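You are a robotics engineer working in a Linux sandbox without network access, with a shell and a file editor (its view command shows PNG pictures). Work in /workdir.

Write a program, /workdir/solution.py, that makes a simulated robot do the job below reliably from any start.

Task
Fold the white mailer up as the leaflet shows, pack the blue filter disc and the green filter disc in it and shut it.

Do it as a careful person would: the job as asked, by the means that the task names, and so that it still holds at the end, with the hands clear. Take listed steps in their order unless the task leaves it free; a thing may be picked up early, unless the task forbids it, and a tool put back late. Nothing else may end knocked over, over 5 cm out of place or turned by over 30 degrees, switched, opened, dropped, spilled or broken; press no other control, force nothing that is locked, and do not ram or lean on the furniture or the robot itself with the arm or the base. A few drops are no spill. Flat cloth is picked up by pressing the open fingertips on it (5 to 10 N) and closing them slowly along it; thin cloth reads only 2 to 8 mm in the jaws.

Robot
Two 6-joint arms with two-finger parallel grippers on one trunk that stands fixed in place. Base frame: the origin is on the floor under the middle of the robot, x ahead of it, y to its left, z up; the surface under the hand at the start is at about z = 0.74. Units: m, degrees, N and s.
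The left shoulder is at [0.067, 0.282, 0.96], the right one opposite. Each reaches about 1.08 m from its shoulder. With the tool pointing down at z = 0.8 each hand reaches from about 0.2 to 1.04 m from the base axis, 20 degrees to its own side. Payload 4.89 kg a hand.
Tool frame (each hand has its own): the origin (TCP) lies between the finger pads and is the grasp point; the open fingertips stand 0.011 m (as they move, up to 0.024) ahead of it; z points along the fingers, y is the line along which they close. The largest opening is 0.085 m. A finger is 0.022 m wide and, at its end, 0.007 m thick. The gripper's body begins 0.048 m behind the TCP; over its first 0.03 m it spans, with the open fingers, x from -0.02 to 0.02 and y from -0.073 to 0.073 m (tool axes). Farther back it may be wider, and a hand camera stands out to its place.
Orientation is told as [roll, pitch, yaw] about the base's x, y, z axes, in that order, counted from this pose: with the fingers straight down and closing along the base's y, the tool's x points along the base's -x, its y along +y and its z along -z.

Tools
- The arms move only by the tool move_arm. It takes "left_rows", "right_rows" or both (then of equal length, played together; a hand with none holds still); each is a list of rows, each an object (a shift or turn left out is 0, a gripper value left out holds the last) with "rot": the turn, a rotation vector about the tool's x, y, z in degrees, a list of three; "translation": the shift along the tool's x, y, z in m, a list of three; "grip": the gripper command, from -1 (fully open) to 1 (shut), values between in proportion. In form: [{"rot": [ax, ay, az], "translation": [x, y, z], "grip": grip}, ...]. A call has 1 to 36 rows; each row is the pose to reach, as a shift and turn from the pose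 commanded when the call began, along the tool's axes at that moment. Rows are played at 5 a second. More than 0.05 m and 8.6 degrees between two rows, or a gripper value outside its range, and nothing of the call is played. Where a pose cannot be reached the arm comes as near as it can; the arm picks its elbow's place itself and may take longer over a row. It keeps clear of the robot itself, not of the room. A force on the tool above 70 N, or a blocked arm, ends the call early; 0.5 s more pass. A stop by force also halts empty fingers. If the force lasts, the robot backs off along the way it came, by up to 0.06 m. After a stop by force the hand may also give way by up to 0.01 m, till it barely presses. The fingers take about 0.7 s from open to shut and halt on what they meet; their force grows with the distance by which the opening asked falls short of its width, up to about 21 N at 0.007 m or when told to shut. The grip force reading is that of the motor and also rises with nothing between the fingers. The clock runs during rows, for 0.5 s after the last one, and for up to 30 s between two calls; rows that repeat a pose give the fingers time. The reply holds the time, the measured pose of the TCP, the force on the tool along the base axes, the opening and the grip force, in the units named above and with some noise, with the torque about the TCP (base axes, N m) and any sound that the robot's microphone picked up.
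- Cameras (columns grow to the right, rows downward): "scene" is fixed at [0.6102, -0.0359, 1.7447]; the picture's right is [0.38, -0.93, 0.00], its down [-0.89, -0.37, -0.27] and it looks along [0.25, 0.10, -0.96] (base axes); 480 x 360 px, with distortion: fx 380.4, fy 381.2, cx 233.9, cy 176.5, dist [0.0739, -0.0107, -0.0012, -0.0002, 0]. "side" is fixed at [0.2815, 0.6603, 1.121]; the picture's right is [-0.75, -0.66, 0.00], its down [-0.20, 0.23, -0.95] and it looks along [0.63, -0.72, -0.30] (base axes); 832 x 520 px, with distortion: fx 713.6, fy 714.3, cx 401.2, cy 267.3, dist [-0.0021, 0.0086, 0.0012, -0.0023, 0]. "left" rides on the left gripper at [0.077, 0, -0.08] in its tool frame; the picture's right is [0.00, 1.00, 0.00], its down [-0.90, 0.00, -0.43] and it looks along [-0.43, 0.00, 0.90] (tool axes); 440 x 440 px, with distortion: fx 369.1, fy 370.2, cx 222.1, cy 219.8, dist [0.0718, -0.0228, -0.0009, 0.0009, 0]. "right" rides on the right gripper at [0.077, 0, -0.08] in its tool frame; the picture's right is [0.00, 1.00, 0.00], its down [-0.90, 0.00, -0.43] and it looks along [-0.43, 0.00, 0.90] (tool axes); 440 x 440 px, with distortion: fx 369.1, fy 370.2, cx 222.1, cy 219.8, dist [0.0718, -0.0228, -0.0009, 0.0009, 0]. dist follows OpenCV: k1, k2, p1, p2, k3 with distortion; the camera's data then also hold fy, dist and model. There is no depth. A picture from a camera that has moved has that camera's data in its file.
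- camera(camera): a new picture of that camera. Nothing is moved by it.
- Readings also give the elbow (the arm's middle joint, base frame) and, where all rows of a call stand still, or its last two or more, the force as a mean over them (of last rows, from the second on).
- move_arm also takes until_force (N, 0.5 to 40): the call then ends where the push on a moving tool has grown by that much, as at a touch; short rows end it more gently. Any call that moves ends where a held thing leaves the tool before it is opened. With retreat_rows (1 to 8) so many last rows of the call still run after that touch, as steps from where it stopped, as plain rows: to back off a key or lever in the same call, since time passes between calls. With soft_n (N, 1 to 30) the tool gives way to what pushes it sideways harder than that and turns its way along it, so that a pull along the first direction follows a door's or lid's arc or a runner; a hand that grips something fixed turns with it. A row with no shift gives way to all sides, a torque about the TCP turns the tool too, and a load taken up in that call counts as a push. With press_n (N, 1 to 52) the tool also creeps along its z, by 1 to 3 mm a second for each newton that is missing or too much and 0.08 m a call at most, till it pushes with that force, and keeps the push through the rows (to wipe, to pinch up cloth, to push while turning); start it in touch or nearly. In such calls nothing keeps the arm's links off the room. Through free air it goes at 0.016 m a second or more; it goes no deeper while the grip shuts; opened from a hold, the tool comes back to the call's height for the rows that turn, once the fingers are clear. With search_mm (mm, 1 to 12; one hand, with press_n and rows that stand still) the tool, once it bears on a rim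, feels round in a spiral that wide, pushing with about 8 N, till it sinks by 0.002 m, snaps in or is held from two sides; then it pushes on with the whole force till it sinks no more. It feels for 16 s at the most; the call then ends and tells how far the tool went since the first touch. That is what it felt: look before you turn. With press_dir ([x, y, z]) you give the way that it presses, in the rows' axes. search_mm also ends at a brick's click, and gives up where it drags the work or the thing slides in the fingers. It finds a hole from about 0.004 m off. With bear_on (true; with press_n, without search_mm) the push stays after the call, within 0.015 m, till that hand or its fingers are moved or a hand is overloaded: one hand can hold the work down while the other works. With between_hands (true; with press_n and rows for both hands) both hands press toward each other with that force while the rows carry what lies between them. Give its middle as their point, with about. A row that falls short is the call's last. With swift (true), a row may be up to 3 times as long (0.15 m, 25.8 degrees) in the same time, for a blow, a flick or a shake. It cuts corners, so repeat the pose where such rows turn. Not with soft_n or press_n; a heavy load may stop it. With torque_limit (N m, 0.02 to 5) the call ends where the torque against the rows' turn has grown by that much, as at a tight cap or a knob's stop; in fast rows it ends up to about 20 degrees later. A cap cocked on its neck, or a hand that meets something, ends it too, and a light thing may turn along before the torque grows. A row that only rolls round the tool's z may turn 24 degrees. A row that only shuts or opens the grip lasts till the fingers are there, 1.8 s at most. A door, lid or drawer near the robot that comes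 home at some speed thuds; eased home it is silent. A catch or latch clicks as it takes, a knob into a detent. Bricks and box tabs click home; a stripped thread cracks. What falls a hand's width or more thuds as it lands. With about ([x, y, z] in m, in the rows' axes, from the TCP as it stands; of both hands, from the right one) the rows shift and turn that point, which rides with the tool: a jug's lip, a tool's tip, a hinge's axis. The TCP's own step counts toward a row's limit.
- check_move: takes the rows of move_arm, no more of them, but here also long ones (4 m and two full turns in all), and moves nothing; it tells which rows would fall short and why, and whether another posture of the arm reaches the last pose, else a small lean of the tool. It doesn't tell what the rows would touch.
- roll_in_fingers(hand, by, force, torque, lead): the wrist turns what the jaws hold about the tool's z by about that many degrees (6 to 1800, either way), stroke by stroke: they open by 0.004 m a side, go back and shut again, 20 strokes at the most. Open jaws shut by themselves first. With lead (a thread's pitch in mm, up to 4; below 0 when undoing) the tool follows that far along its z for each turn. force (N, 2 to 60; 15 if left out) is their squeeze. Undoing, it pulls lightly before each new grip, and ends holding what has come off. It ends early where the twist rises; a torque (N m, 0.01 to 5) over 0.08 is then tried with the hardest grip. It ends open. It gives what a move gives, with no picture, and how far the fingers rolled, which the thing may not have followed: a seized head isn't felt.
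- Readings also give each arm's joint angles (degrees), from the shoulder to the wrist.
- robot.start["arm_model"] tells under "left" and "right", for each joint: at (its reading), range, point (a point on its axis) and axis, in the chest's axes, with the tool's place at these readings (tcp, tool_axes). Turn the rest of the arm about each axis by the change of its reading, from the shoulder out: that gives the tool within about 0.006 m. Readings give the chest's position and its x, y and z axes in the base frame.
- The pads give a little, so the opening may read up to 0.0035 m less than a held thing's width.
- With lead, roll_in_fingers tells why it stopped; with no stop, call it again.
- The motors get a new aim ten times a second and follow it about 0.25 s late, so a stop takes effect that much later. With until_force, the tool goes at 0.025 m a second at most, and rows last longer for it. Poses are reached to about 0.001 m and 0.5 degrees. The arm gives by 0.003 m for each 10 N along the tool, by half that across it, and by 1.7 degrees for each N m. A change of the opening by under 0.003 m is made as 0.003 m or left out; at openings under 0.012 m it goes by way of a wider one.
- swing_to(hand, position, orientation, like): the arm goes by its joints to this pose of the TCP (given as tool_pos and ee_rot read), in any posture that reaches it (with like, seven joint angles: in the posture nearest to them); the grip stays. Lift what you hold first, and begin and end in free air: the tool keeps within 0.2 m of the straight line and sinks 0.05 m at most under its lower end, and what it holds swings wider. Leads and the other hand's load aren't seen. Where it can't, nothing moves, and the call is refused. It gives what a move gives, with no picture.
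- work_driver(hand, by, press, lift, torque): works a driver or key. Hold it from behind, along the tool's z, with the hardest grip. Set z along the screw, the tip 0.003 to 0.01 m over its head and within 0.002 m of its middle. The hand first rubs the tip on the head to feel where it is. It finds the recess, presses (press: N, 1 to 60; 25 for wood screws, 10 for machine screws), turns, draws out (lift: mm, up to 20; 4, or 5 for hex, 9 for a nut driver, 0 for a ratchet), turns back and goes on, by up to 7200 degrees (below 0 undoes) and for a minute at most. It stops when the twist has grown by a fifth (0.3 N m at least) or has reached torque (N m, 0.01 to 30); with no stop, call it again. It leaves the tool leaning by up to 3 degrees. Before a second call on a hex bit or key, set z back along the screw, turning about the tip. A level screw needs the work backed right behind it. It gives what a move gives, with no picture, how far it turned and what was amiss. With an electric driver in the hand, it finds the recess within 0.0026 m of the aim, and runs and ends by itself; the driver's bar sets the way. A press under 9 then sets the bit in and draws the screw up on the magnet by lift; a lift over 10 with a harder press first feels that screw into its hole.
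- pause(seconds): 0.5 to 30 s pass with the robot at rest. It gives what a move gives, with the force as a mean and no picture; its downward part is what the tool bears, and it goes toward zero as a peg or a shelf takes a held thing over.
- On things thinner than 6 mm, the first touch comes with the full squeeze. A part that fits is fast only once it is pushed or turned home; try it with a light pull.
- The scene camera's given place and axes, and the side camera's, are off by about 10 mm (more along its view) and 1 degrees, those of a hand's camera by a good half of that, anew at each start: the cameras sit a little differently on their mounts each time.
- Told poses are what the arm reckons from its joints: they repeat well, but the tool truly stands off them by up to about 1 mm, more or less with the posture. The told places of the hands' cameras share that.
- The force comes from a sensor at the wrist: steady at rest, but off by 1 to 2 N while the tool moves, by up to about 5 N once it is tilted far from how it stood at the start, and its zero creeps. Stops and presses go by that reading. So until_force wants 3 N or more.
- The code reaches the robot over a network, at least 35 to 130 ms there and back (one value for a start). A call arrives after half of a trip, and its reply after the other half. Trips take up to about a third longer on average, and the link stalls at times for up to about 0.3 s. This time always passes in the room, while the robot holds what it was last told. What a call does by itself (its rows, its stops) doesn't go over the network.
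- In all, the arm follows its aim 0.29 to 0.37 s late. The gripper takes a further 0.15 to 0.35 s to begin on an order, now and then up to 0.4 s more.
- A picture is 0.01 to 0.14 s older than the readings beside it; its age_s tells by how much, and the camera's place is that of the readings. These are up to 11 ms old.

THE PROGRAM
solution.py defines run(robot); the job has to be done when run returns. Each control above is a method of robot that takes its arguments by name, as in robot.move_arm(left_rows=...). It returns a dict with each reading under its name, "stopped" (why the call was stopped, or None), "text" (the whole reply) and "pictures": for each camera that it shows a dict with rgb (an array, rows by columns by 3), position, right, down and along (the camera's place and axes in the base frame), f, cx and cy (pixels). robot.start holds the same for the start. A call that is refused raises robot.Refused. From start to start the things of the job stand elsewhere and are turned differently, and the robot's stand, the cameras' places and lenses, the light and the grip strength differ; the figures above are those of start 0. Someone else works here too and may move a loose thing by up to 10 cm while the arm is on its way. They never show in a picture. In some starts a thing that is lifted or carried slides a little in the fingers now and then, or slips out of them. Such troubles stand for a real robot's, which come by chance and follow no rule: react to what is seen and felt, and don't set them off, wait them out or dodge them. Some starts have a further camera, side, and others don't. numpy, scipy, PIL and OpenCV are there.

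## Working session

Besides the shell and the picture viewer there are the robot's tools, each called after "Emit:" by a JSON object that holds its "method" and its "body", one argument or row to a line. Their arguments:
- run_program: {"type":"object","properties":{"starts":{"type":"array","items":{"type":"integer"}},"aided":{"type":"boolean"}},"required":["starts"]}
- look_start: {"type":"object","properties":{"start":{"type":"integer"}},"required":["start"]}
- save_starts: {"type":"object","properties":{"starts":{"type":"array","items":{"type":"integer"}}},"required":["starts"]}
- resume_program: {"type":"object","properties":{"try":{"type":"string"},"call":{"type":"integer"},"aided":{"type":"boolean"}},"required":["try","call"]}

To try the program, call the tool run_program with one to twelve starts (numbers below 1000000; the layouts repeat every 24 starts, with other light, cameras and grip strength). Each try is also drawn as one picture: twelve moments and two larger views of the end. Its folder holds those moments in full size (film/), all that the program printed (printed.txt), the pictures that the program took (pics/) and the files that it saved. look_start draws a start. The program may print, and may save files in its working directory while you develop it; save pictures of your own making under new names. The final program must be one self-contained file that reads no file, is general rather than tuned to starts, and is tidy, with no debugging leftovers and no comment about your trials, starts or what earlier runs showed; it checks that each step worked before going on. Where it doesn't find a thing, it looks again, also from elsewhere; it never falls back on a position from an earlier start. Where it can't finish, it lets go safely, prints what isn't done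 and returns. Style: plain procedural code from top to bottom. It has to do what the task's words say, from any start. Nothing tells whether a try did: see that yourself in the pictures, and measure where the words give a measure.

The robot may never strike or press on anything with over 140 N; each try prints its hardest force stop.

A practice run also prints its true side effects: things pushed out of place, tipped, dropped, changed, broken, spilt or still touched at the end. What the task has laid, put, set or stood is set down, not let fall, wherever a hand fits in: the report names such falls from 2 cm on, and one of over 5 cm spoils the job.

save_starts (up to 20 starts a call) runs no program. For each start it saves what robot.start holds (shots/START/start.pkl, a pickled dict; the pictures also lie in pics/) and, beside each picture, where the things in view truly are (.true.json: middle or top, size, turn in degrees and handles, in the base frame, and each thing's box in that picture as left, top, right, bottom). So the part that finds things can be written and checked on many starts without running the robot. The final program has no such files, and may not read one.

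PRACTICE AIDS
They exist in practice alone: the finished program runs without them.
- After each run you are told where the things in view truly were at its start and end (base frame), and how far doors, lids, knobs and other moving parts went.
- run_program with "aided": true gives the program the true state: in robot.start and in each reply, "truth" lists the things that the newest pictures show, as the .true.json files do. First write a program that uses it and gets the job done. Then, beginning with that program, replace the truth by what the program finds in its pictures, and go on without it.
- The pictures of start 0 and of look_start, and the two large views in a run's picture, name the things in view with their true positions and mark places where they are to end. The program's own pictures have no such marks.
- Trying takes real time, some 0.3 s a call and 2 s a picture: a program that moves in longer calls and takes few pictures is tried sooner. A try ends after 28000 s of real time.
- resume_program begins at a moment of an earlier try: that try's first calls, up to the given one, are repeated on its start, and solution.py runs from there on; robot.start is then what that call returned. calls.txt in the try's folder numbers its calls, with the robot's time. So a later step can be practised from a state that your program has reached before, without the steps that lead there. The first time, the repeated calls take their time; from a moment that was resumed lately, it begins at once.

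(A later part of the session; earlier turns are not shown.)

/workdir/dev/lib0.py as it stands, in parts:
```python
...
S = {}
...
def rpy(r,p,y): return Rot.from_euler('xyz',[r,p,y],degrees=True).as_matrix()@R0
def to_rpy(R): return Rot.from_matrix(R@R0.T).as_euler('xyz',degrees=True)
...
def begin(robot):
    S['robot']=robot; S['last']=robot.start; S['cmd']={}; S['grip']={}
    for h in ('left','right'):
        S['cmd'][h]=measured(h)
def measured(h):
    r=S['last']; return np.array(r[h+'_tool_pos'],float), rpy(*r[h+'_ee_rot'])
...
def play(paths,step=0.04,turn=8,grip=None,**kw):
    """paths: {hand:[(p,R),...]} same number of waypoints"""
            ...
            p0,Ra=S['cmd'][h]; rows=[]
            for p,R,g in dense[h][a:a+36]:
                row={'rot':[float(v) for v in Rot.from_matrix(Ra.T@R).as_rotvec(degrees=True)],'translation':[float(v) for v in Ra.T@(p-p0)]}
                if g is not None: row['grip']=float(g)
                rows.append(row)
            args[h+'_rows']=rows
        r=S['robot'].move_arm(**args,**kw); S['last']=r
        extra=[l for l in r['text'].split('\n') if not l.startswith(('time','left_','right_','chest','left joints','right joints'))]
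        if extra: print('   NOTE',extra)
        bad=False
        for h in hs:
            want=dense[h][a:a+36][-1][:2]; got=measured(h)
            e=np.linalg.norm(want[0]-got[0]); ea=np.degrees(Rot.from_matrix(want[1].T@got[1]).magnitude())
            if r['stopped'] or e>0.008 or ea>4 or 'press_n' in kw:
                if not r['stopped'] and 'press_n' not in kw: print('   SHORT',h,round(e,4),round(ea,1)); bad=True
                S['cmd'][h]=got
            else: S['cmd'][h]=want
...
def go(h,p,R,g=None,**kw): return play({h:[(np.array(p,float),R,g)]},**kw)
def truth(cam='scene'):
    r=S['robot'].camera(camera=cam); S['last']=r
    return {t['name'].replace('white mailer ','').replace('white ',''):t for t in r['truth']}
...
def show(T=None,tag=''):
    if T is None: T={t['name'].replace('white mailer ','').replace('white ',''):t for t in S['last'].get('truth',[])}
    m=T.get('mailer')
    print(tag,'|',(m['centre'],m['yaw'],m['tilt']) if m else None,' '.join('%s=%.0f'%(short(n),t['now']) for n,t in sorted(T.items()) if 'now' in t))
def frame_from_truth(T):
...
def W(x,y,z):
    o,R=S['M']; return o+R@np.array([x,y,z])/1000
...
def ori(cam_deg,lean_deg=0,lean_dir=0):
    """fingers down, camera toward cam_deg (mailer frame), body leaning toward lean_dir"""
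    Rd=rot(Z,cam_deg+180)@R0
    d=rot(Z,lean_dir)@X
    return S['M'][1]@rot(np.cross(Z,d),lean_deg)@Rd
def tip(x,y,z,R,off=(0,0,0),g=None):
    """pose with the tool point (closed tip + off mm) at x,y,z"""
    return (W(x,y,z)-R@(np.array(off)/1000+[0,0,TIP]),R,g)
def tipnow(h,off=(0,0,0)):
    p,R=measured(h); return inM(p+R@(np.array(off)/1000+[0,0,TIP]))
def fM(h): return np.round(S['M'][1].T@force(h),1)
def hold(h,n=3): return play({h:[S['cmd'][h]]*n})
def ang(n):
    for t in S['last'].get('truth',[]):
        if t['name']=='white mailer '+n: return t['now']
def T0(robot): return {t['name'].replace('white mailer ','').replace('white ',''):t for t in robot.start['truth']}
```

Emit:
{"method": "run_program", "body": {
  "starts": [4],
  "aided": true
}}

```text
start 4: the program ran to its end; ended at 44 s after 35 calls; force stops 0; side effects: return box is still touched; picture: runs/006_start4/film.png
truly, at the start (base frame, m): white mailer middle [0.731, 0.006, 0.741], turned -87.0 degrees; blue filter disc middle [0.762, 0.321, 0.749], turned 98.0 degrees; white mailer inside top [0.735, 0.006, 0.743], turned -87.0 degrees; green filter disc middle [0.957, -0.314, 0.749], turned -62.0 degrees; white mailer left inner wall middle [0.722, 0.19, 0.741], turned to -0.0 degrees (shut 90.0, open 0.0); white mailer left wall top middle [0.724, 0.156, 0.741], turned to -0.0 degrees (shut 90.0, open 0.0); white mailer left front ear middle [0.645, 0.105, 0.741], turned to -0.0 degrees (shut 90.0, open 0.0); white mailer left outer wall middle [0.726, 0.121, 0.741], turned to -0.0 degrees (shut 90.0, open 0.0); white mailer left back ear middle [0.808, 0.113, 0.741], turned to 0.0 degrees (shut 90.0, open 0.0); white mailer right inner wall middle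 [0.74, -0.177, 0.741], turned to -0.0 degrees (shut 90.0, open 0.0); white mailer right wall top middle [0.739, -0.143, 0.741], turned to -0.0 degrees (shut 90.0, open 0.0); white mailer front wall middle [0.649, 0.002, 0.741], turned to 0.0 degrees (shut 90.0, open 0.0); white mailer right front ear middle [0.655, -0.1, 0.741], turned to -0.0 degrees (shut 90.0, open 0.0); white mailer right outer wall middle [0.737, -0.109, 0.741], turned to -0.0 degrees (shut 90.0, open 0.0); white mailer left lid wing middle [0.891, 0.109, 0.741], turned to 0.0 degrees (shut 90.0, open 0.0); white mailer back wall middle [0.814, 0.01, 0.741], turned to -0.0 degrees (shut 90.0, open 0.0)
truly, at the end (base frame, m): white mailer middle [0.734, 0.011, 0.741], turned -88.0 degrees; blue filter disc middle [0.762, 0.321, 0.749], turned 98.0 degrees; white mailer inside top [0.738, 0.011, 0.743], turned -88.0 degrees; green filter disc middle [0.957, -0.314, 0.749], turned -62.0 degrees; white mailer right outer wall middle [0.738, -0.104, 0.741], turned to 0.0 degrees (shut 90.0, open 0.0); white mailer right back ear middle [0.819, -0.089, 0.742], turned to 0.0 degrees (shut 90.0, open 0.0); white mailer back wall middle [0.817, 0.013, 0.741], turned to 0.0 degrees (shut 90.0, open 0.0); white mailer right wall top middle [0.739, -0.139, 0.742], turned to 0.0 degrees (shut 90.0, open 0.0); white mailer front wall middle [0.652, 0.008, 0.742], turned to 0.8 degrees (shut 90.0, open 0.0); white mailer left front ear middle [0.65, 0.11, 0.742], turned to 0.0 degrees (shut 90.0, open 0.0); white mailer right front ear middle [0.656, -0.095, 0.742], turned to 0.0 degrees (shut 90.0, open 0.0); white mailer right inner wall middle [0.74, -0.173, 0.742], turned to 0.0 degrees (shut 90.0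, open 0.0); white mailer right lid wing middle [0.901, -0.079, 0.741], turned to 0.0 degrees (shut 90.0, open 0.0); white mailer lid middle [0.899, 0.016, 0.742], turned to -0.0 degrees (shut 90.0, open 0.0); white mailer left outer wall middle [0.731, 0.125, 0.742], turned to -0.0 degrees (shut 90.0, open 0.0); white mailer left back ear middle [0.813, 0.116, 0.742], turned to 0.0 degrees (shut 90.0, open 0.0)
truly, parts that move: white mailer left inner wall turns from 90 (shut) to 0 (open) degrees: -0 at the start, -0 to -0 on the way, -0 at the end; white mailer left wall top turns from 90 (shut) to 0 (open) degrees: -0 at the start, -0 to -0 on the way, -0 at the end; white mailer left front ear turns from 90 (shut) to 0 (open) degrees: -0 at the start, -0 to -0 on the way, 0 at the end; white mailer left outer wall turns from 90 (shut) to 0 (open) degrees: -0 at the start, -0 to 0.1 on the way, -0 at the end; white mailer left back ear turns from 90 (shut) to 0 (open) degrees: 0 at the start, 0 to 0 on the way, 0 at the end; white mailer right inner wall turns from 90 (shut) to 0 (open) degrees: -0 at the start, -0 to -0 on the way, 0 at the end; white mailer right wall top turns from 90 (shut) to 0 (open) degrees: -0 at the start, -0 to -0 on the way, 0 at the end; white mailer front wall turns from 90 (shut) to 0 (open) degrees: 0 at the start, 0 to 2.3 on the way, 0.8 at the end
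[ 5.3 -1.8 11.2] [ 0.2 -0.1  0.5] [51.3 21.8  6.8] [ -50.2 -128.9    0.6]
-122.0 [ -49.7 -122.2    0.2] [-0.1 -0.6 -0.1] [ 4.5 -1.6 11.1]
-121.0 [ -50.3 -121.8    0.5] [ 0.2 -0.5 -0.1] [ 4.7 -1.5 10.8]
-120.0 [ -50.1 -120.5    0.9] [ 0.1 -0.4  0. ] [ 4.2 -1.4 11. ]
-119.0 [ -49.8 -119.2    0.8] [-0.4 -0.4  0.1] [ 4.4 -1.3 11. ]
-118.0 [ -50.1 -118.7    0.3] [ 0.  -1.6  0.1] [ 3.9 -0.9 10.8]
-117.0 [ -50.3 -118.2    0.4] [-1.6 -3.3  0.2] [ 4.  -0.6 10.6]
-116.0 [ -50.6 -117.8    0.6] [-1.8 -3.5  0.5] [ 4.   0.1 10.4]
-115.0 [ -50.6 -116.2    0.5] [-2.  -4.4  0.4] [ 3.3  0.7 10.4]
3 [ -50.5 -116.     3.1] [-2.  -3.3 -0.6] [ 3.5  1.2 10.5] 2.3
6 [ -49.7 -115.1    6.3] [-0.1 -0.4 -0.1] [ 3.1  0.6 10.7] 0.8
9 [ -50.1 -115.1    9.6] [ 0.1 -0.4 -0.1] [ 2.9  0.7 10.6] 0.8
12 [ -49.8 -113.9   12.2] [-0.1 -0.1 -0.6] [ 3.2  1.  10.9] 0.8
15 [ -50.5 -113.4   15.7] [ 0.3 -0.2 -0.2] [ 3.   1.  10.5] 0.8
18 [ -49.7 -112.8   17.6] [ 0.3 -0.2  0.2] [ 2.6  0.6 10.4] 0.8
21 [ -49.6 -111.7   20.9] [-0.3 -0.3 -0.3] [ 2.8  0.9 10.3] 0.8
24 [ -49.9 -111.1   23.1] [-0.  -0.3 -0.1] [ 3.1  0.7 10.7] 0.8
27 [ -49.6 -109.6   25.3] [-0.  -0.1 -0.1] [ 2.6  0.9 10.4] 0.8
30 [ -49.4 -108.2   28.8] [ 0.2 -0.1  0.1] [ 2.3  0.8 10.8] 0.8
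40 [ -50.1 -102.9   36.9] [-0.1 -0.5  0. ] [ 2.6  0.4 10.6] 0.8
50 [-49.6 -96.1  39.3] [-0.3 -0.3 -0.1] [ 2.8  1.  10.5] 0.8
60 [-49.7 -87.6  44.6] [-0.2 -0.7 -0.2] [ 2.7  0.6 10.9] 0.8
70 [-50.1 -79.3  47.8] [-0.1 -0.5  0.2] [ 2.8  0.5 10.9] 0.8
80 [-49.9 -70.5  50.3] [ 0.1 -0.3  0.1] [ 2.6  0.7 10.6] 0.8
90 [-49.8 -60.1  51.3] [-0.1 -0.6  0. ] [ 2.5  0.7 10.7] 0.8
released | ([0.734, 0.01, 0.741], -88.0, 0) BW=0 FW=1 LBE=0 LFE=0 LOW=-0 L=-0 RBE=0 RFE=0 RIW=0 RLW=0 ROW=0 RWT=0
 | ([0.734, 0.011, 0.741], -88.0, 0) BW=0 FW=1 LBE=0 LFE=0 LOW=-0 L=-0 RBE=0 RFE=0 RIW=0 RLW=0 ROW=0 RWT=0
```

```bash
cd /workdir; cat runs/006_start4/printed.txt | cut -c1-150
```

```text
[ 5.3 -1.8 11.2] [ 0.2 -0.1  0.5] [51.3 21.8  6.8] [ -50.2 -128.9    0.6]
-122.0 [ -49.7 -122.2    0.2] [-0.1 -0.6 -0.1] [ 4.5 -1.6 11.1]
-121.0 [ -50.3 -121.8    0.5] [ 0.2 -0.5 -0.1] [ 4.7 -1.5 10.8]
-120.0 [ -50.1 -120.5    0.9] [ 0.1 -0.4  0. ] [ 4.2 -1.4 11. ]
-119.0 [ -49.8 -119.2    0.8] [-0.4 -0.4  0.1] [ 4.4 -1.3 11. ]
-118.0 [ -50.1 -118.7    0.3] [ 0.  -1.6  0.1] [ 3.9 -0.9 10.8]
-117.0 [ -50.3 -118.2    0.4] [-1.6 -3.3  0.2] [ 4.  -0.6 10.6]
-116.0 [ -50.6 -117.8    0.6] [-1.8 -3.5  0.5] [ 4.   0.1 10.4]
-115.0 [ -50.6 -116.2    0.5] [-2.  -4.4  0.4] [ 3.3  0.7 10.4]
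3 [ -50.5 -116.     3.1] [-2.  -3.3 -0.6] [ 3.5  1.2 10.5] 2.3
6 [ -49.7 -115.1    6.3] [-0.1 -0.4 -0.1] [ 3.1  0.6 10.7] 0.8
9 [ -50.1 -115.1    9.6] [ 0.1 -0.4 -0.1] [ 2.9  0.7 10.6] 0.8
12 [ -49.8 -113.9   12.2] [-0.1 -0.1 -0.6] [ 3.2  1.  10.9] 0.8
15 [ -50.5 -113.4   15.7] [ 0.3 -0.2 -0.2] [ 3.   1.  10.5] 0.8
18 [ -49.7 -112.8   17.6] [ 0.3 -0.2  0.2] [ 2.6  0.6 10.4] 0.8
21 [ -49.6 -111.7   20.9] [-0.3 -0.3 -0.3] [ 2.8  0.9 10.3] 0.8
24 [ -49.9 -111.1   23.1] [-0.  -0.3 -0.1] [ 3.1  0.7 10.7] 0.8
27 [ -49.6 -109.6   25.3] [-0.  -0.1 -0.1] [ 2.6  0.9 10.4] 0.8
30 [ -49.4 -108.2   28.8] [ 0.2 -0.1  0.1] [ 2.3  0.8 10.8] 0.8
40 [ -50.1 -102.9   36.9] [-0.1 -0.5  0. ] [ 2.6  0.4 10.6] 0.8
50 [-49.6 -96.1  39.3] [-0.3 -0.3 -0.1] [ 2.8  1.  10.5] 0.8
60 [-49.7 -87.6  44.6] [-0.2 -0.7 -0.2] [ 2.7  0.6 10.9] 0.8
70 [-50.1 -79.3  47.8] [-0.1 -0.5  0.2] [ 2.8  0.5 10.9] 0.8
80 [-49.9 -70.5  50.3] [ 0.1 -0.3  0.1] [ 2.6  0.7 10.6] 0.8
90 [-49.8 -60.1  51.3] [-0.1 -0.6  0. ] [ 2.5  0.7 10.7] 0.8
released | ([0.734, 0.01, 0.741], -88.0, 0) BW=0 FW=1 LBE=0 LFE=0 LOW=-0 L=-0 RBE=0 RFE=0 RIW=0 RLW=0 ROW=0 RWT=0
 | ([0.734, 0.011, 0.741], -88.0, 0) BW=0 FW=1 LBE=0 LFE=0 LOW=-0 L=-0 RBE=0 RFE=0 RIW=0 RLW=0 ROW=0 RWT=0
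```

```bash
cd /workdir/dev; cat > e3.py <<'E'
def run(robot):
    begin(robot)
    frame_from_truth(T0(robot))
    Rr=ori(-30,35,45); Rl=ori(180,0,0)
    play({'right':[tip(-10,35,60,Rr,g=1)],'left':[tip(-25,-128,60,Rl,g=1)]})
    play({'right':[tip(-10,35,14,Rr,g=1)],'left':[tip(-25,-128,12,Rl,g=1)]})
    play({'right':[tip(-10,35,0,Rr)]*3,'left':[tip(-25,-122,0.,Rl)]*3})
    print(fM('right'),fM('left'),tipnow('right'),tipnow('left'))
    truth('side')
    r=play({'left':[tip(-25,-110,0,Rl)]},step=0.001,until_force=3); print(tipnow('left'),fM('left'),fM('right'))
    y0=tipnow('left')[1]
    pd=[float(v) for v in Rl.T@S['M'][1]@Y]
    r=play({'left':[tip(-25,y0,z,Rl) for z in (0,0,0,0,0,1,2,3,4,6,8,10,12,14,16,18,20)]},press_n=4,press_dir=pd); print(tipnow('left'),fM('left'),fM('right'),ang('front wall'))
    truth('left'); show(truth('side'))
E
cat lib0.py e3.py > ../solution.py
```

```text
(no output)
```

Emit:
{"method": "run_program", "body": {
  "starts": [4],
  "aided": true
}}

```text
start 4: the program ran to its end; ended at 11 s after 8 calls; force stops 0; side effects: return box is still touched; picture: runs/007_start4/film.png
truly, at the start (base frame, m): white mailer middle [0.731, 0.006, 0.741], turned -87.0 degrees; blue filter disc middle [0.762, 0.321, 0.749], turned 98.0 degrees; white mailer inside top [0.735, 0.006, 0.743], turned -87.0 degrees; green filter disc middle [0.957, -0.314, 0.749], turned -62.0 degrees; white mailer left inner wall middle [0.722, 0.19, 0.741], turned to -0.0 degrees (shut 90.0, open 0.0); white mailer left wall top middle [0.724, 0.156, 0.741], turned to -0.0 degrees (shut 90.0, open 0.0); white mailer left front ear middle [0.645, 0.105, 0.741], turned to -0.0 degrees (shut 90.0, open 0.0); white mailer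 left outer wall middle [0.726, 0.121, 0.741], turned to -0.0 degrees (shut 90.0, open 0.0); white mailer left back ear middle [0.808, 0.113, 0.741], turned to 0.0 degrees (shut 90.0, open 0.0); white mailer right inner wall middle [0.74, -0.177, 0.741], turned to -0.0 degrees (shut 90.0, open 0.0); white mailer right wall top middle [0.739, -0.143, 0.741], turned to -0.0 degrees (shut 90.0, open 0.0); white mailer front wall middle [0.649, 0.002, 0.741], turned to 0.0 degrees (shut 90.0, open 0.0); white mailer right front ear middle [0.655, -0.1, 0.741], turned to -0.0 degrees (shut 90.0, open 0.0); white mailer right outer wall middle [0.737, -0.109, 0.741], turned to -0.0 degrees (shut 90.0, open 0.0); white mailer left lid wing middle [0.891, 0.109, 0.741], turned to 0.0 degrees (shut 90.0, open 0.0); white mailer back wall middle [0.814, 0.01, 0.741], turned to -0.0 degrees (shut 90.0, open 0.0)
truly, at the end (base frame, m): white mailer middle [0.734, 0.006, 0.741], turned -87.0 degrees; blue filter disc middle [0.762, 0.321, 0.749], turned 98.0 degrees; white mailer inside top [0.738, 0.007, 0.743], turned -87.0 degrees; green filter disc middle [0.957, -0.314, 0.749], turned -62.0 degrees; white mailer back wall middle [0.817, 0.01, 0.741], turned to 0.0 degrees (shut 90.0, open 0.0); white mailer front wall middle [0.651, 0.003, 0.742], turned to 0.8 degrees (shut 90.0, open 0.0); white mailer left front ear middle [0.648, 0.105, 0.742], turned to 0.0 degrees (shut 90.0, open 0.0); white mailer right back ear middle [0.82, -0.092, 0.742], turned to 0.0 degrees (shut 90.0, open 0.0); white mailer left back ear middle [0.811, 0.113, 0.742], turned to 0.0 degrees (shut 90.0, open 0.0); white mailer lid middle [0.898, 0.014, 0.742], turned to 0.1 degrees (shut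 90.0, open 0.0); white mailer right outer wall middle [0.739, -0.108, 0.742], turned to 0.0 degrees (shut 90.0, open 0.0); white mailer left outer wall middle [0.729, 0.121, 0.742], turned to 0.0 degrees (shut 90.0, open 0.0); white mailer right front ear middle [0.657, -0.1, 0.742], turned to 0.0 degrees (shut 90.0, open 0.0); white mailer right lid wing middle [0.902, -0.081, 0.742], turned to 0.0 degrees (shut 90.0, open 0.0); white mailer left lid wing middle [0.894, 0.109, 0.742], turned to -0.0 degrees (shut 90.0, open 0.0); white mailer right wall top middle [0.74, -0.143, 0.742], turned to -0.0 degrees (shut 90.0, open 0.0)
truly, parts that move: white mailer left inner wall turns from 90 (shut) to 0 (open) degrees: -0 at the start, -0 to -0 on the way, -0 at the end; white mailer left wall top turns from 90 (shut) to 0 (open) degrees: -0 at the start, -0 to -0 on the way, -0 at the end; white mailer left front ear turns from 90 (shut) to 0 (open) degrees: -0 at the start, -0 to -0 on the way, 0 at the end; white mailer left outer wall turns from 90 (shut) to 0 (open) degrees: -0 at the start, -0 to -0 on the way, 0 at the end; white mailer left back ear turns from 90 (shut) to 0 (open) degrees: 0 at the start, 0 to 0 on the way, 0 at the end; white mailer right inner wall turns from 90 (shut) to 0 (open) degrees: -0 at the start, -0 to -0 on the way, -0 at the end; white mailer right wall top turns from 90 (shut) to 0 (open) degrees: -0 at the start, -0 to -0 on the way, -0 at the end; white mailer front wall turns from 90 (shut) to 0 (open) degrees: 0 at the start, 0 to 0.8 on the way, 0.8 at the end
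[ 1.9 -3.4 12.5] [ 0.4 -0.2  0.3] [-10.   35.2   5.6] [ -25.2 -122.1    0.7]
   NOTE ["stopped in row 5 (left hand): the force on the tool changed by as much as was asked; the commanded pose now lies on the row's line, as far along as the tool got"]
[ -25.  -119.8    0.4] [-0.1  0.1  0.1] [1.3 0.5 3.4]
[ -24.7 -115.1   20.3] [ 0.1 -0.2 -0.1] [2.5 1.8 3.7] 0.8
 | ([0.734, 0.006, 0.741], -87.0, 0) BW=0 FW=1 LBE=0 LFE=0 LLW=-0 LOW=0 L=0 RBE=0 RFE=0 RLW=0 ROW=0 RWT=-0
```

```bash
cd /workdir/dev; cat >> lib0.py <<'E'
def bear(h,n=12):
    R=S['cmd'][h][1]
    return play({h:[S['cmd'][h]]*8},press_n=n,bear_on=True,press_dir=[float(v) for v in R.T@(-Z)])
E
cat > e3.py <<'E'
def run(robot):
    begin(robot)
    frame_from_truth(T0(robot))
    Rr=ori(-30,35,45); Rl=ori(180,20,-90)
    play({'right':[tip(-10,35,60,Rr,g=1)],'left':[tip(-50,-138,60,Rl,g=1)]})
    play({'right':[tip(-10,35,7,Rr,g=1)],'left':[tip(-50,-138,-10,Rl,g=1)]})
    bear('right',15)
    print(fM('right'),fM('left'),tipnow('right'),tipnow('left'))
    truth('side')
    o=(0,7,0)
    def arc(a,r):
        a=np.radians(a); return (-50,-51.5-r*np.cos(a)-1.5*np.sin(a),1.5+r*np.sin(a)-1.5*np.cos(a))
    for y,z in ((-118,-8),(-115,-6),(-114,-4),(-113,-2),(-112,0),(-111,2),(-110,4),(-108,6),(-106,8),(-103,8),(-100,8)):
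        play({'left':[tip(-50,y,z,Rl,o)]*3}); print(y,z,tipnow('left',o),fM('left'),fM('right'),ang('front wall'))
    truth('left'); show(truth('side'))
    for a in (20,30,45,60,75,90,110):
        play({'left':[tip(*arc(b,48),Rl,o) for b in range(10,a+1,5)]+[tip(*arc(a,48),Rl,o)]*4}); print(a,tipnow('left',o),fM('left'),fM('right'),ang('front wall'))
        play({'left':[tip(*arc(b,48),Rl,o) for b in range(a,5,-5)]+[tip(*arc(6,48),Rl,o)]*4}); print('   back',fM('left'),ang('front wall'))
    robot.pause(seconds=10); show(truth('side'))
E
cat lib0.py e3.py > ../solution.py
```

```text
(no output)
```

Emit:
{"method": "run_program", "body": {
  "starts": [4],
  "aided": true
}}

```text
start 4: the program ran to its end; ended at 84 s after 33 calls; force stops 0; side effects: return box is still touched; return box front is still touched; picture: runs/008_start4/film.png
truly, at the start (base frame, m): white mailer middle [0.731, 0.006, 0.741], turned -87.0 degrees; blue filter disc middle [0.762, 0.321, 0.749], turned 98.0 degrees; white mailer inside top [0.735, 0.006, 0.743], turned -87.0 degrees; green filter disc middle [0.957, -0.314, 0.749], turned -62.0 degrees; white mailer left inner wall middle [0.722, 0.19, 0.741], turned to -0.0 degrees (shut 90.0, open 0.0); white mailer left wall top middle [0.724, 0.156, 0.741], turned to -0.0 degrees (shut 90.0, open 0.0); white mailer left front ear middle [0.645, 0.105, 0.741], turned to -0.0 degrees (shut 90.0, open 0.0); white mailer left outer wall middle [0.726, 0.121, 0.741], turned to -0.0 degrees (shut 90.0, open 0.0); white mailer left back ear middle [0.808, 0.113, 0.741], turned to 0.0 degrees (shut 90.0, open 0.0); white mailer right inner wall middle [0.74, -0.177, 0.741], turned to -0.0 degrees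 (shut 90.0, open 0.0); white mailer right wall top middle [0.739, -0.143, 0.741], turned to -0.0 degrees (shut 90.0, open 0.0); white mailer front wall middle [0.649, 0.002, 0.741], turned to 0.0 degrees (shut 90.0, open 0.0); white mailer right front ear middle [0.655, -0.1, 0.741], turned to -0.0 degrees (shut 90.0, open 0.0); white mailer right outer wall middle [0.737, -0.109, 0.741], turned to -0.0 degrees (shut 90.0, open 0.0); white mailer left lid wing middle [0.891, 0.109, 0.741], turned to 0.0 degrees (shut 90.0, open 0.0); white mailer back wall middle [0.814, 0.01, 0.741], turned to -0.0 degrees (shut 90.0, open 0.0)
truly, at the end (base frame, m): white mailer middle [0.742, 0.005, 0.741], turned -89.0 degrees; blue filter disc middle [0.762, 0.321, 0.749], turned 98.0 degrees; white mailer inside top [0.746, 0.005, 0.743], turned -89.0 degrees; green filter disc middle [0.957, -0.314, 0.749], turned -62.0 degrees; white mailer back wall middle [0.825, 0.007, 0.742], turned to 0.1 degrees (shut 90.0, open 0.0); white mailer front wall middle [0.66, 0.004, 0.745], turned to 7.1 degrees (shut 90.0, open 0.0); white mailer left front ear middle [0.659, 0.107, 0.745], turned to -0.0 degrees (shut 90.0, open 0.0); white mailer left back ear middle [0.822, 0.109, 0.742], turned to 0.1 degrees (shut 90.0, open 0.0); white mailer right back ear middle [0.825, -0.096, 0.742], turned to 0.1 degrees (shut 90.0, open 0.0); white mailer left outer wall middle [0.741, 0.12, 0.742], turned to 0.3 degrees (shut 90.0, open 0.0); white mailer right outer wall middle [0.744, -0.11, 0.742], turned to 0.5 degrees (shut 90.0, open 0.0); white mailer lid middle [0.907, 0.008, 0.742], turned to -0.1 degrees (shut 90.0, open 0.0); white mailer left wall top middle [0.74, 0.155,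 0.742], turned to -0.1 degrees (shut 90.0, open 0.0); white mailer right wall top middle [0.744, -0.144, 0.742], turned to -0.0 degrees (shut 90.0, open 0.0); white mailer right front ear middle [0.662, -0.098, 0.745], turned to -0.0 degrees (shut 90.0, open 0.0); white mailer left lid wing middle [0.905, 0.103, 0.742], turned to -0.0 degrees (shut 90.0, open 0.0)
truly, parts that move: white mailer left inner wall turns from 90 (shut) to 0 (open) degrees: -0 at the start, -0 to -0 on the way, -0 at the end; white mailer left wall top turns from 90 (shut) to 0 (open) degrees: -0 at the start, -0.1 to -0 on the way, -0.1 at the end; white mailer left front ear turns from 90 (shut) to 0 (open) degrees: -0 at the start, -0 to -0 on the way, -0 at the end; white mailer left outer wall turns from 90 (shut) to 0 (open) degrees: -0 at the start, -0 to 0.4 on the way, 0.3 at the end; white mailer left back ear turns from 90 (shut) to 0 (open) degrees: 0 at the start, 0 to 0.1 on the way, 0.1 at the end; white mailer right inner wall turns from 90 (shut) to 0 (open) degrees: -0 at the start, -0 to -0 on the way, -0 at the end; white mailer right wall top turns from 90 (shut) to 0 (open) degrees: -0 at the start, -0 to -0 on the way, -0 at the end; white mailer front wall turns from 90 (shut) to 0 (open) degrees: 0 at the start, 0 to 94.5 on the way, 7.1 at the end
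[ 1.7 -3.5 14.7] [-0.5  1.   0.2] [-9.6 35.5  5.5] [ -49.7 -138.4   -9.4]
-118 -8 [ -50.2 -118.7   -7.8] [-0.6  0.2 -0.6] [ 1.8 -3.6 14.3] -0.0
-115 -6 [ -50.2 -115.6   -5.5] [-0.4 -0.4 -0.9] [ 1.6 -3.5 14. ] 0.0
-114 -4 [ -50.4 -115.3   -3.6] [-1.4 -2.4 -0.5] [ 1.8 -2.7 14.2] 1.5
-113 -2 [ -50.2 -114.4   -2.3] [-2.  -4.5 -1. ] [ 1.5  0.3 15.4] 2.9
-112 0 [ -50.3 -114.1   -0.9] [-2.6 -5.9 -1.5] [ 1.4  0.8 14.8] 4.1
-111 2 [ -50.5 -113.7    1.2] [-2.3 -5.5 -2. ] [ 1.2  0.9 14.8] 6.2
-110 4 [ -50.4 -112.7    3.6] [-2.3 -5.5 -2.1] [ 2.3  2.2 14.7] 8.0
-108 6 [ -50.3 -111.6    4.8] [-3.3 -7.7 -1.5] [ 2.5  2.9 13.8] 8.9
-106 8 [ -50.7 -109.8    7.3] [-3.8 -9.7 -0.8] [ 1.8  3.6 14.3] 11.3
-103 8 [ -50.7 -107.2    7.6] [ -5.3 -11.5   0.2] [ 4.2  6.  15.2] 11.3
-100 8 [ -50.3 -103.9    7.4] [ -4.2 -10.2  -0.3] [ 5.3  4.9 15.4] 10.8
 | ([0.741, 0.005, 0.741], -88.0, 0) BW=0 FW=11 LBE=0 LFE=-0 LLW=-0 LOW=0 LWT=-0 L=-0 RBE=0 RFE=0 ROW=1 RWT=0
20 [ -50.8 -101.    16.1] [-4.1 -9.7 -0.3] [ 4.8  5.9 15.1] 18.9
   back [ -4.9 -11.9   1.8] 8.6
30 [-50.5 -97.3  24.1] [-3.1 -8.4  0.4] [ 4.9  6.2 15.5] 26.6
   back [ -4.1 -10.5   2.5] 9.0
45 [-49.9 -89.2  35.8] [-2.9 -8.1  2.5] [ 4.1  6.2 15.2] 39.7
   back [ -4.7 -10.9   3.5] 8.8
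60 [-49.9 -78.6  45.3] [-1.8 -7.7  5.3] [ 4.7  6.2 15.1] 52.4
   back [ -4.3 -11.3   4.1] 9.4
75 [-49.6 -66.9  52.4] [-2.3 -6.7  9.1] [ 4.2  6.2 14.9] 64.6
   back [ -4.6 -10.    3.6] 9.2
90 [-49.1 -53.9  57.1] [-1.1 -5.6 14.2] [ 3.9  5.8 14.5] 77.2
   back [-4.1 -9.9  3.7] 9.1
   SHORT left 0.0117 1.1
110 [-48.6 -34.9  58.9] [ 0.1 -0.5 20.9] [ 4.   5.6 15. ] 94.5
   back [-3.1 -4.9 17. ] 7.1
 | ([0.742, 0.005, 0.741], -89.0, 0) BW=0 FW=7 LBE=0 LFE=-0 LLW=-0 LOW=0 LWT=-0 L=-0 RBE=0 RFE=-0 ROW=0 RWT=-0
```

```bash
cd /workdir/dev; cat > e3.py <<'E'
def run(robot):
    begin(robot)
    frame_from_truth(T0(robot))
    Rr=ori(-30,35,45); Rl=ori(180,20,-90)
    play({'right':[tip(-10,35,60,Rr,g=1)],'left':[tip(-50,-138,60,Rl,g=1)]})
    play({'right':[tip(-10,35,7,Rr,g=1)],'left':[tip(-50,-138,-10,Rl,g=1)]})
    bear('right',15)
    o=(0,7,0)
    def arc(a,r):
        a=np.radians(a); return (-50,-51.5-r*np.cos(a)-1.5*np.sin(a),1.5+r*np.sin(a)-1.5*np.cos(a))
    truth('side')
    play({'left':[tip(-50,-113.5,-4,Rl,o)]*3}); print(fM('left'),ang('front wall'))
    play({'left':[tip(*(np.array(arc(a,61.5))+[0,-0.5,-4]),Rl,o) for a in range(0,51,3)]}); print(fM('left'),ang('front wall'))
    play({'left':[tip(-50,-125,30,Rl,o)]*3}); print('released',fM('left'),ang('front wall'))
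    robot.pause(seconds=3); show(truth('side'))
    R2=ori(180,45,-90)
    play({'left':[tip(-50,-135,5,R2,o)]*3})
    for a in (45,60,75,90,110,130):
        play({'left':[tip(*arc(b,52),R2,o) for b in range(10,a+1,10)]+[tip(*arc(a,52),R2,o)]*4}); print(a,tipnow('left',o),fM('left'),ang('front wall'))
        play({'left':[tip(*arc(b,52),R2,o) for b in range(a,9,-10)]+[tip(*arc(10,52),R2,o)]*4}); print('   back',fM('left'),ang('front wall'))
    robot.pause(seconds=10); show(truth('side'))
    robot.pause(seconds=30); show(truth('side'))
E
cat lib0.py e3.py > ../solution.py
```

```text
(no output)
```

Emit:
{"method": "run_program", "body": {
  "starts": [4],
  "aided": true
}}

```text
start 4: the program ran to its end; ended at 98 s after 26 calls; force stops 0; side effects: return box is still touched; return box front is still touched; picture: runs/009_start4/film.png
truly, at the start (base frame, m): white mailer middle [0.731, 0.006, 0.741], turned -87.0 degrees; blue filter disc middle [0.762, 0.321, 0.749], turned 98.0 degrees; white mailer inside top [0.735, 0.006, 0.743], turned -87.0 degrees; green filter disc middle [0.957, -0.314, 0.749], turned -62.0 degrees; white mailer left inner wall middle [0.722, 0.19, 0.741], turned to -0.0 degrees (shut 90.0, open 0.0); white mailer left wall top middle [0.724, 0.156, 0.741], turned to -0.0 degrees (shut 90.0, open 0.0); white mailer left front ear middle [0.645, 0.105, 0.741], turned to -0.0 degrees (shut 90.0, open 0.0); white mailer left outer wall middle [0.726, 0.121, 0.741], turned to -0.0 degrees (shut 90.0, open 0.0); white mailer left back ear middle [0.808, 0.113, 0.741], turned to 0.0 degrees (shut 90.0, open 0.0); white mailer right inner wall middle [0.74, -0.177, 0.741], turned to -0.0 degrees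 (shut 90.0, open 0.0); white mailer right wall top middle [0.739, -0.143, 0.741], turned to -0.0 degrees (shut 90.0, open 0.0); white mailer front wall middle [0.649, 0.002, 0.741], turned to 0.0 degrees (shut 90.0, open 0.0); white mailer right front ear middle [0.655, -0.1, 0.741], turned to -0.0 degrees (shut 90.0, open 0.0); white mailer right outer wall middle [0.737, -0.109, 0.741], turned to -0.0 degrees (shut 90.0, open 0.0); white mailer left lid wing middle [0.891, 0.109, 0.741], turned to 0.0 degrees (shut 90.0, open 0.0); white mailer back wall middle [0.814, 0.01, 0.741], turned to -0.0 degrees (shut 90.0, open 0.0)
truly, at the end (base frame, m): white mailer middle [0.732, 0.006, 0.741], turned -87.0 degrees; blue filter disc middle [0.762, 0.321, 0.749], turned 98.0 degrees; white mailer inside top [0.736, 0.007, 0.743], turned -87.0 degrees; green filter disc middle [0.957, -0.314, 0.749], turned -62.0 degrees; white mailer back wall middle [0.815, 0.01, 0.741], turned to 0.0 degrees (shut 90.0, open 0.0); white mailer front wall middle [0.65, 0.002, 0.741], turned to -0.0 degrees (shut 90.0, open 0.0); white mailer left front ear middle [0.646, 0.105, 0.742], turned to 0.0 degrees (shut 90.0, open 0.0); white mailer right back ear middle [0.818, -0.092, 0.742], turned to 0.0 degrees (shut 90.0, open 0.0); white mailer left back ear middle [0.809, 0.113, 0.742], turned to 0.0 degrees (shut 90.0, open 0.0); white mailer lid middle [0.896, 0.014, 0.742], turned to -0.0 degrees (shut 90.0, open 0.0); white mailer right outer wall middle [0.738, -0.109, 0.742], turned to 0.1 degrees (shut 90.0, open 0.0); white mailer left outer wall middle [0.727, 0.121, 0.742], turned to 0.0 degrees (shut 90.0, open 0.0); white mailer right lid wing middle [0.901, -0.081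, 0.742], turned to -0.0 degrees (shut 90.0, open 0.0); white mailer left lid wing middle [0.892, 0.109, 0.741], turned to 0.0 degrees (shut 90.0, open 0.0); white mailer right wall top middle [0.739, -0.143, 0.742], turned to -0.0 degrees (shut 90.0, open 0.0); white mailer left wall top middle [0.725, 0.156, 0.742], turned to -0.0 degrees (shut 90.0, open 0.0)
truly, parts that move: white mailer left inner wall turns from 90 (shut) to 0 (open) degrees: -0 at the start, -0 to -0 on the way, -0 at the end; white mailer left wall top turns from 90 (shut) to 0 (open) degrees: -0 at the start, -0 to -0 on the way, -0 at the end; white mailer left front ear turns from 90 (shut) to 0 (open) degrees: -0 at the start, -0 to -0 on the way, 0 at the end; white mailer left outer wall turns from 90 (shut) to 0 (open) degrees: -0 at the start, -0 to -0 on the way, 0 at the end; white mailer left back ear turns from 90 (shut) to 0 (open) degrees: 0 at the start, 0 to 0 on the way, 0 at the end; white mailer right inner wall turns from 90 (shut) to 0 (open) degrees: -0 at the start, -0 to -0 on the way, -0 at the end; white mailer right wall top turns from 90 (shut) to 0 (open) degrees: -0 at the start, -0 to -0 on the way, -0 at the end; white mailer front wall turns from 90 (shut) to 0 (open) degrees: 0 at the start, 0 to 0.5 on the way, -0 at the end
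[-1.  -3.5 -0.6] 0.1
[-0.5  0.3 -0.4] 0.5
released [-0.4  1.2 -0.2] 0.5
 | ([0.732, 0.006, 0.741], -87.0, 0) BW=0 FW=0 LBE=0 LFE=0 LLW=-0 LOW=0 LWT=-0 L=0 RBE=0 RLW=-0 ROW=0 RWT=-0
45 [-50.2 -90.1  37.6] [-1.6  2.1 -0.9] -0.0
   back [-2.3  3.3  3.9] -0.0
60 [-49.8 -78.7  46.2] [-1.5  2.1 -0.5] -0.0
   back [-2.5  4.6  4.4] -0.0
75 [-50.1 -66.5  52.1] [-1.7  2.1 -0.8] -0.0
   back [-1.9  3.7  4.1] -0.0
90 [-49.6 -53.5  54.3] [-1.3  2.  -0.4] -0.0
   back [-2.4  3.   4.4] -0.0
110 [-49.9 -35.3  51.2] [-1.8  1.9 -0.3] -0.0
   back [-2.5  3.1  4.5] -0.0
130 [-50.1 -20.   42.7] [-1.4  2.5 -0.1] -0.0
   back [-2.8  3.3  5. ] -0.0
 | ([0.732, 0.006, 0.741], -87.0, 0) BW=0 FW=-0 LBE=0 LFE=0 LLW=0 LOW=0 LWT=-0 L=-0 RBE=0 RLW=-0 ROW=0 RWT=-0
 | ([0.732, 0.006, 0.741], -87.0, 0) BW=0 FW=-0 LBE=0 LFE=0 LLW=0 LOW=0 LWT=-0 L=-0 RBE=0 RLW=-0 ROW=0 RWT=-0
```

```bash
cd /workdir/dev; cat > e4.py <<'E'
def run(robot):
    begin(robot)
    frame_from_truth(T0(robot)); M=S['M']
    # pictures of the blank
    out=[]
    for cam,x,y,z in ((-90,0,40,330),(-90,-120,0,150),(-90,-80,150,150),(-90,0,-60,150),(-90,0,220,150),(180,-100,0,150),(180,0,40,330)):
        R=ori(cam,25.5,cam+180)
        p=W(x,y,z)-R@np.array([0.077,0,-0.08])
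        if z<200: p=p+[0,0,0.06]
        go('left',p,R,g=-1); hold('left'); r=robot.camera(camera='left'); out.append(r['pictures']['left'])
    pickle.dump((out,M),open('views.pkl','wb'))
    go('left',[0.65,0.35,1.0],rpy(0,0,0))
    S['M']=(np.array([0.74,-0.33,0.74]),np.eye(3))
    go('right',*tip(0,0,80,ori(180),g=1))
    for cam,d,angs in ((180,-90,(0,10,20,30,40,50,60,65)),(90,-90,(0,10,20,30,45,60,70))):
      for a in angs:
        R=ori(cam,a,d)
        go('right',*tip(0,0,50,R)); go('right',*tip(0,0,12+a*0.3,R))
        r=play({'right':[tip(0,0,-3,R)]},step=0.002,until_force=3)
        z=tipnow('right')[2]
        play({'right':[tip(0,0,z-1.5,R)]*3})
        print(cam,a,z,tipnow('right'),fM('right'),S['last']['right_wrist_torque'],np.round(to_rpy(measured('right')[1]),1),S['last']['right_gripper_width'])
        go('right',*tip(0,0,50,R))
E
cat lib0.py e4.py | sed "s/if extra: print/if extra and not r['stopped']: print/" > ../solution.py; sed -i "s/if extra: print/if extra and not r['stopped']: print/" lib0.py
```

```text
(no output)
```

Emit:
{"method": "run_program", "body": {
  "starts": [4]
}}

```text
start 4: the program crashed; ended at 0 s after 0 calls; force stops 0; side effects: none; picture: runs/010_start4/film.png
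truly, at the start (base frame, m): white mailer middle [0.731, 0.006, 0.741], turned -87.0 degrees; blue filter disc middle [0.762, 0.321, 0.749], turned 98.0 degrees; white mailer inside top [0.735, 0.006, 0.743], turned -87.0 degrees; green filter disc middle [0.957, -0.314, 0.749], turned -62.0 degrees; white mailer left inner wall middle [0.722, 0.19, 0.741], turned to -0.0 degrees (shut 90.0, open 0.0); white mailer left wall top middle [0.724, 0.156, 0.741], turned to -0.0 degrees (shut 90.0, open 0.0); white mailer left front ear middle [0.645, 0.105, 0.741], turned to -0.0 degrees (shut 90.0, open 0.0); white mailer left outer wall middle [0.726, 0.121, 0.741], turned to -0.0 degrees (shut 90.0, open 0.0); white mailer left back ear middle [0.808, 0.113, 0.741], turned to 0.0 degrees (shut 90.0, open 0.0); white mailer right inner wall middle [0.74, -0.177, 0.741], turned to -0.0 degrees (shut 90.0, open 0.0); white mailer right wall top middle [0.739, -0.143, 0.741], turned to -0.0 degrees (shut 90.0, open 0.0); white mailer front wall middle [0.649, 0.002, 0.741], turned to 0.0 degrees (shut 90.0, open 0.0); white mailer right front ear middle [0.655, -0.1, 0.741], turned to -0.0 degrees (shut 90.0, open 0.0); white mailer right outer wall middle [0.737, -0.109, 0.741], turned to -0.0 degrees (shut 90.0, open 0.0); white mailer left lid wing middle [0.891, 0.109, 0.741], turned to 0.0 degrees (shut 90.0, open 0.0); white mailer back wall middle [0.814, 0.01, 0.741], turned to -0.0 degrees (shut 90.0, open 0.0)
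truly, at the end (base frame, m): white mailer middle [0.731, 0.006, 0.741], turned -87.0 degrees; blue filter disc middle [0.762, 0.321, 0.749], turned 98.0 degrees; white mailer inside top [0.735, 0.006, 0.743], turned -87.0 degrees; green filter disc middle [0.957, -0.314, 0.749], turned -62.0 degrees; white mailer left inner wall middle [0.722, 0.19, 0.741], turned to -0.0 degrees (shut 90.0, open 0.0); white mailer left wall top middle [0.724, 0.156, 0.741], turned to -0.0 degrees (shut 90.0, open 0.0); white mailer left front ear middle [0.645, 0.105, 0.741], turned to -0.0 degrees (shut 90.0, open 0.0); white mailer left outer wall middle [0.726, 0.121, 0.741], turned to -0.0 degrees (shut 90.0, open 0.0); white mailer left back ear middle [0.808, 0.113, 0.741], turned to 0.0 degrees (shut 90.0, open 0.0); white mailer right inner wall middle [0.74, -0.177, 0.741], turned to -0.0 degrees (shut 90.0, open 0.0); white mailer right wall top middle [0.739, -0.143, 0.741], turned to -0.0 degrees (shut 90.0, open 0.0); white mailer front wall middle [0.649, 0.002, 0.741], turned to 0.0 degrees (shut 90.0, open 0.0); white mailer right front ear middle [0.655, -0.1, 0.741], turned to -0.0 degrees (shut 90.0, open 0.0); white mailer right outer wall middle [0.737, -0.109, 0.741], turned to -0.0 degrees (shut 90.0, open 0.0); white mailer left lid wing middle [0.891, 0.109, 0.741], turned to 0.0 degrees (shut 90.0, open 0.0); white mailer back wall middle [0.814, 0.01, 0.741], turned to -0.0 degrees (shut 90.0, open 0.0)
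truly, parts that move: white mailer left inner wall turns from 90 (shut) to 0 (open) degrees: -0 at the start, -0 to -0 on the way, -0 at the end; white mailer left wall top turns from 90 (shut) to 0 (open) degrees: -0 at the start, -0 to -0 on the way, -0 at the end; white mailer left front ear turns from 90 (shut) to 0 (open) degrees: -0 at the start, -0 to -0 on the way, -0 at the end; white mailer left outer wall turns from 90 (shut) to 0 (open) degrees: -0 at the start, -0 to -0 on the way, -0 at the end; white mailer left back ear turns from 90 (shut) to 0 (open) degrees: 0 at the start, 0 to 0 on the way, 0 at the end; white mailer right inner wall turns from 90 (shut) to 0 (open) degrees: -0 at the start, -0 to -0 on the way, -0 at the end; white mailer right wall top turns from 90 (shut) to 0 (open) degrees: -0 at the start, -0 to -0 on the way, -0 at the end; white mailer front wall turns from 90 (shut) to 0 (open) degrees: 0 at the start, 0 to 0 on the way, 0 at the end
Traceback (most recent call last):
  File "solution.py", line 106, in run
    frame_from_truth(T0(robot)); M=S['M']
                     ~~^^^^^^^
  File "solution.py", line 100, in T0
    def T0(robot): return {t['name'].replace('white mailer ','').replace('white ',''):t for t in robot.start['truth']}
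                                                                                                 ~~~~~~~~~~~^^^^^^^^^
KeyError: 'truth'
```

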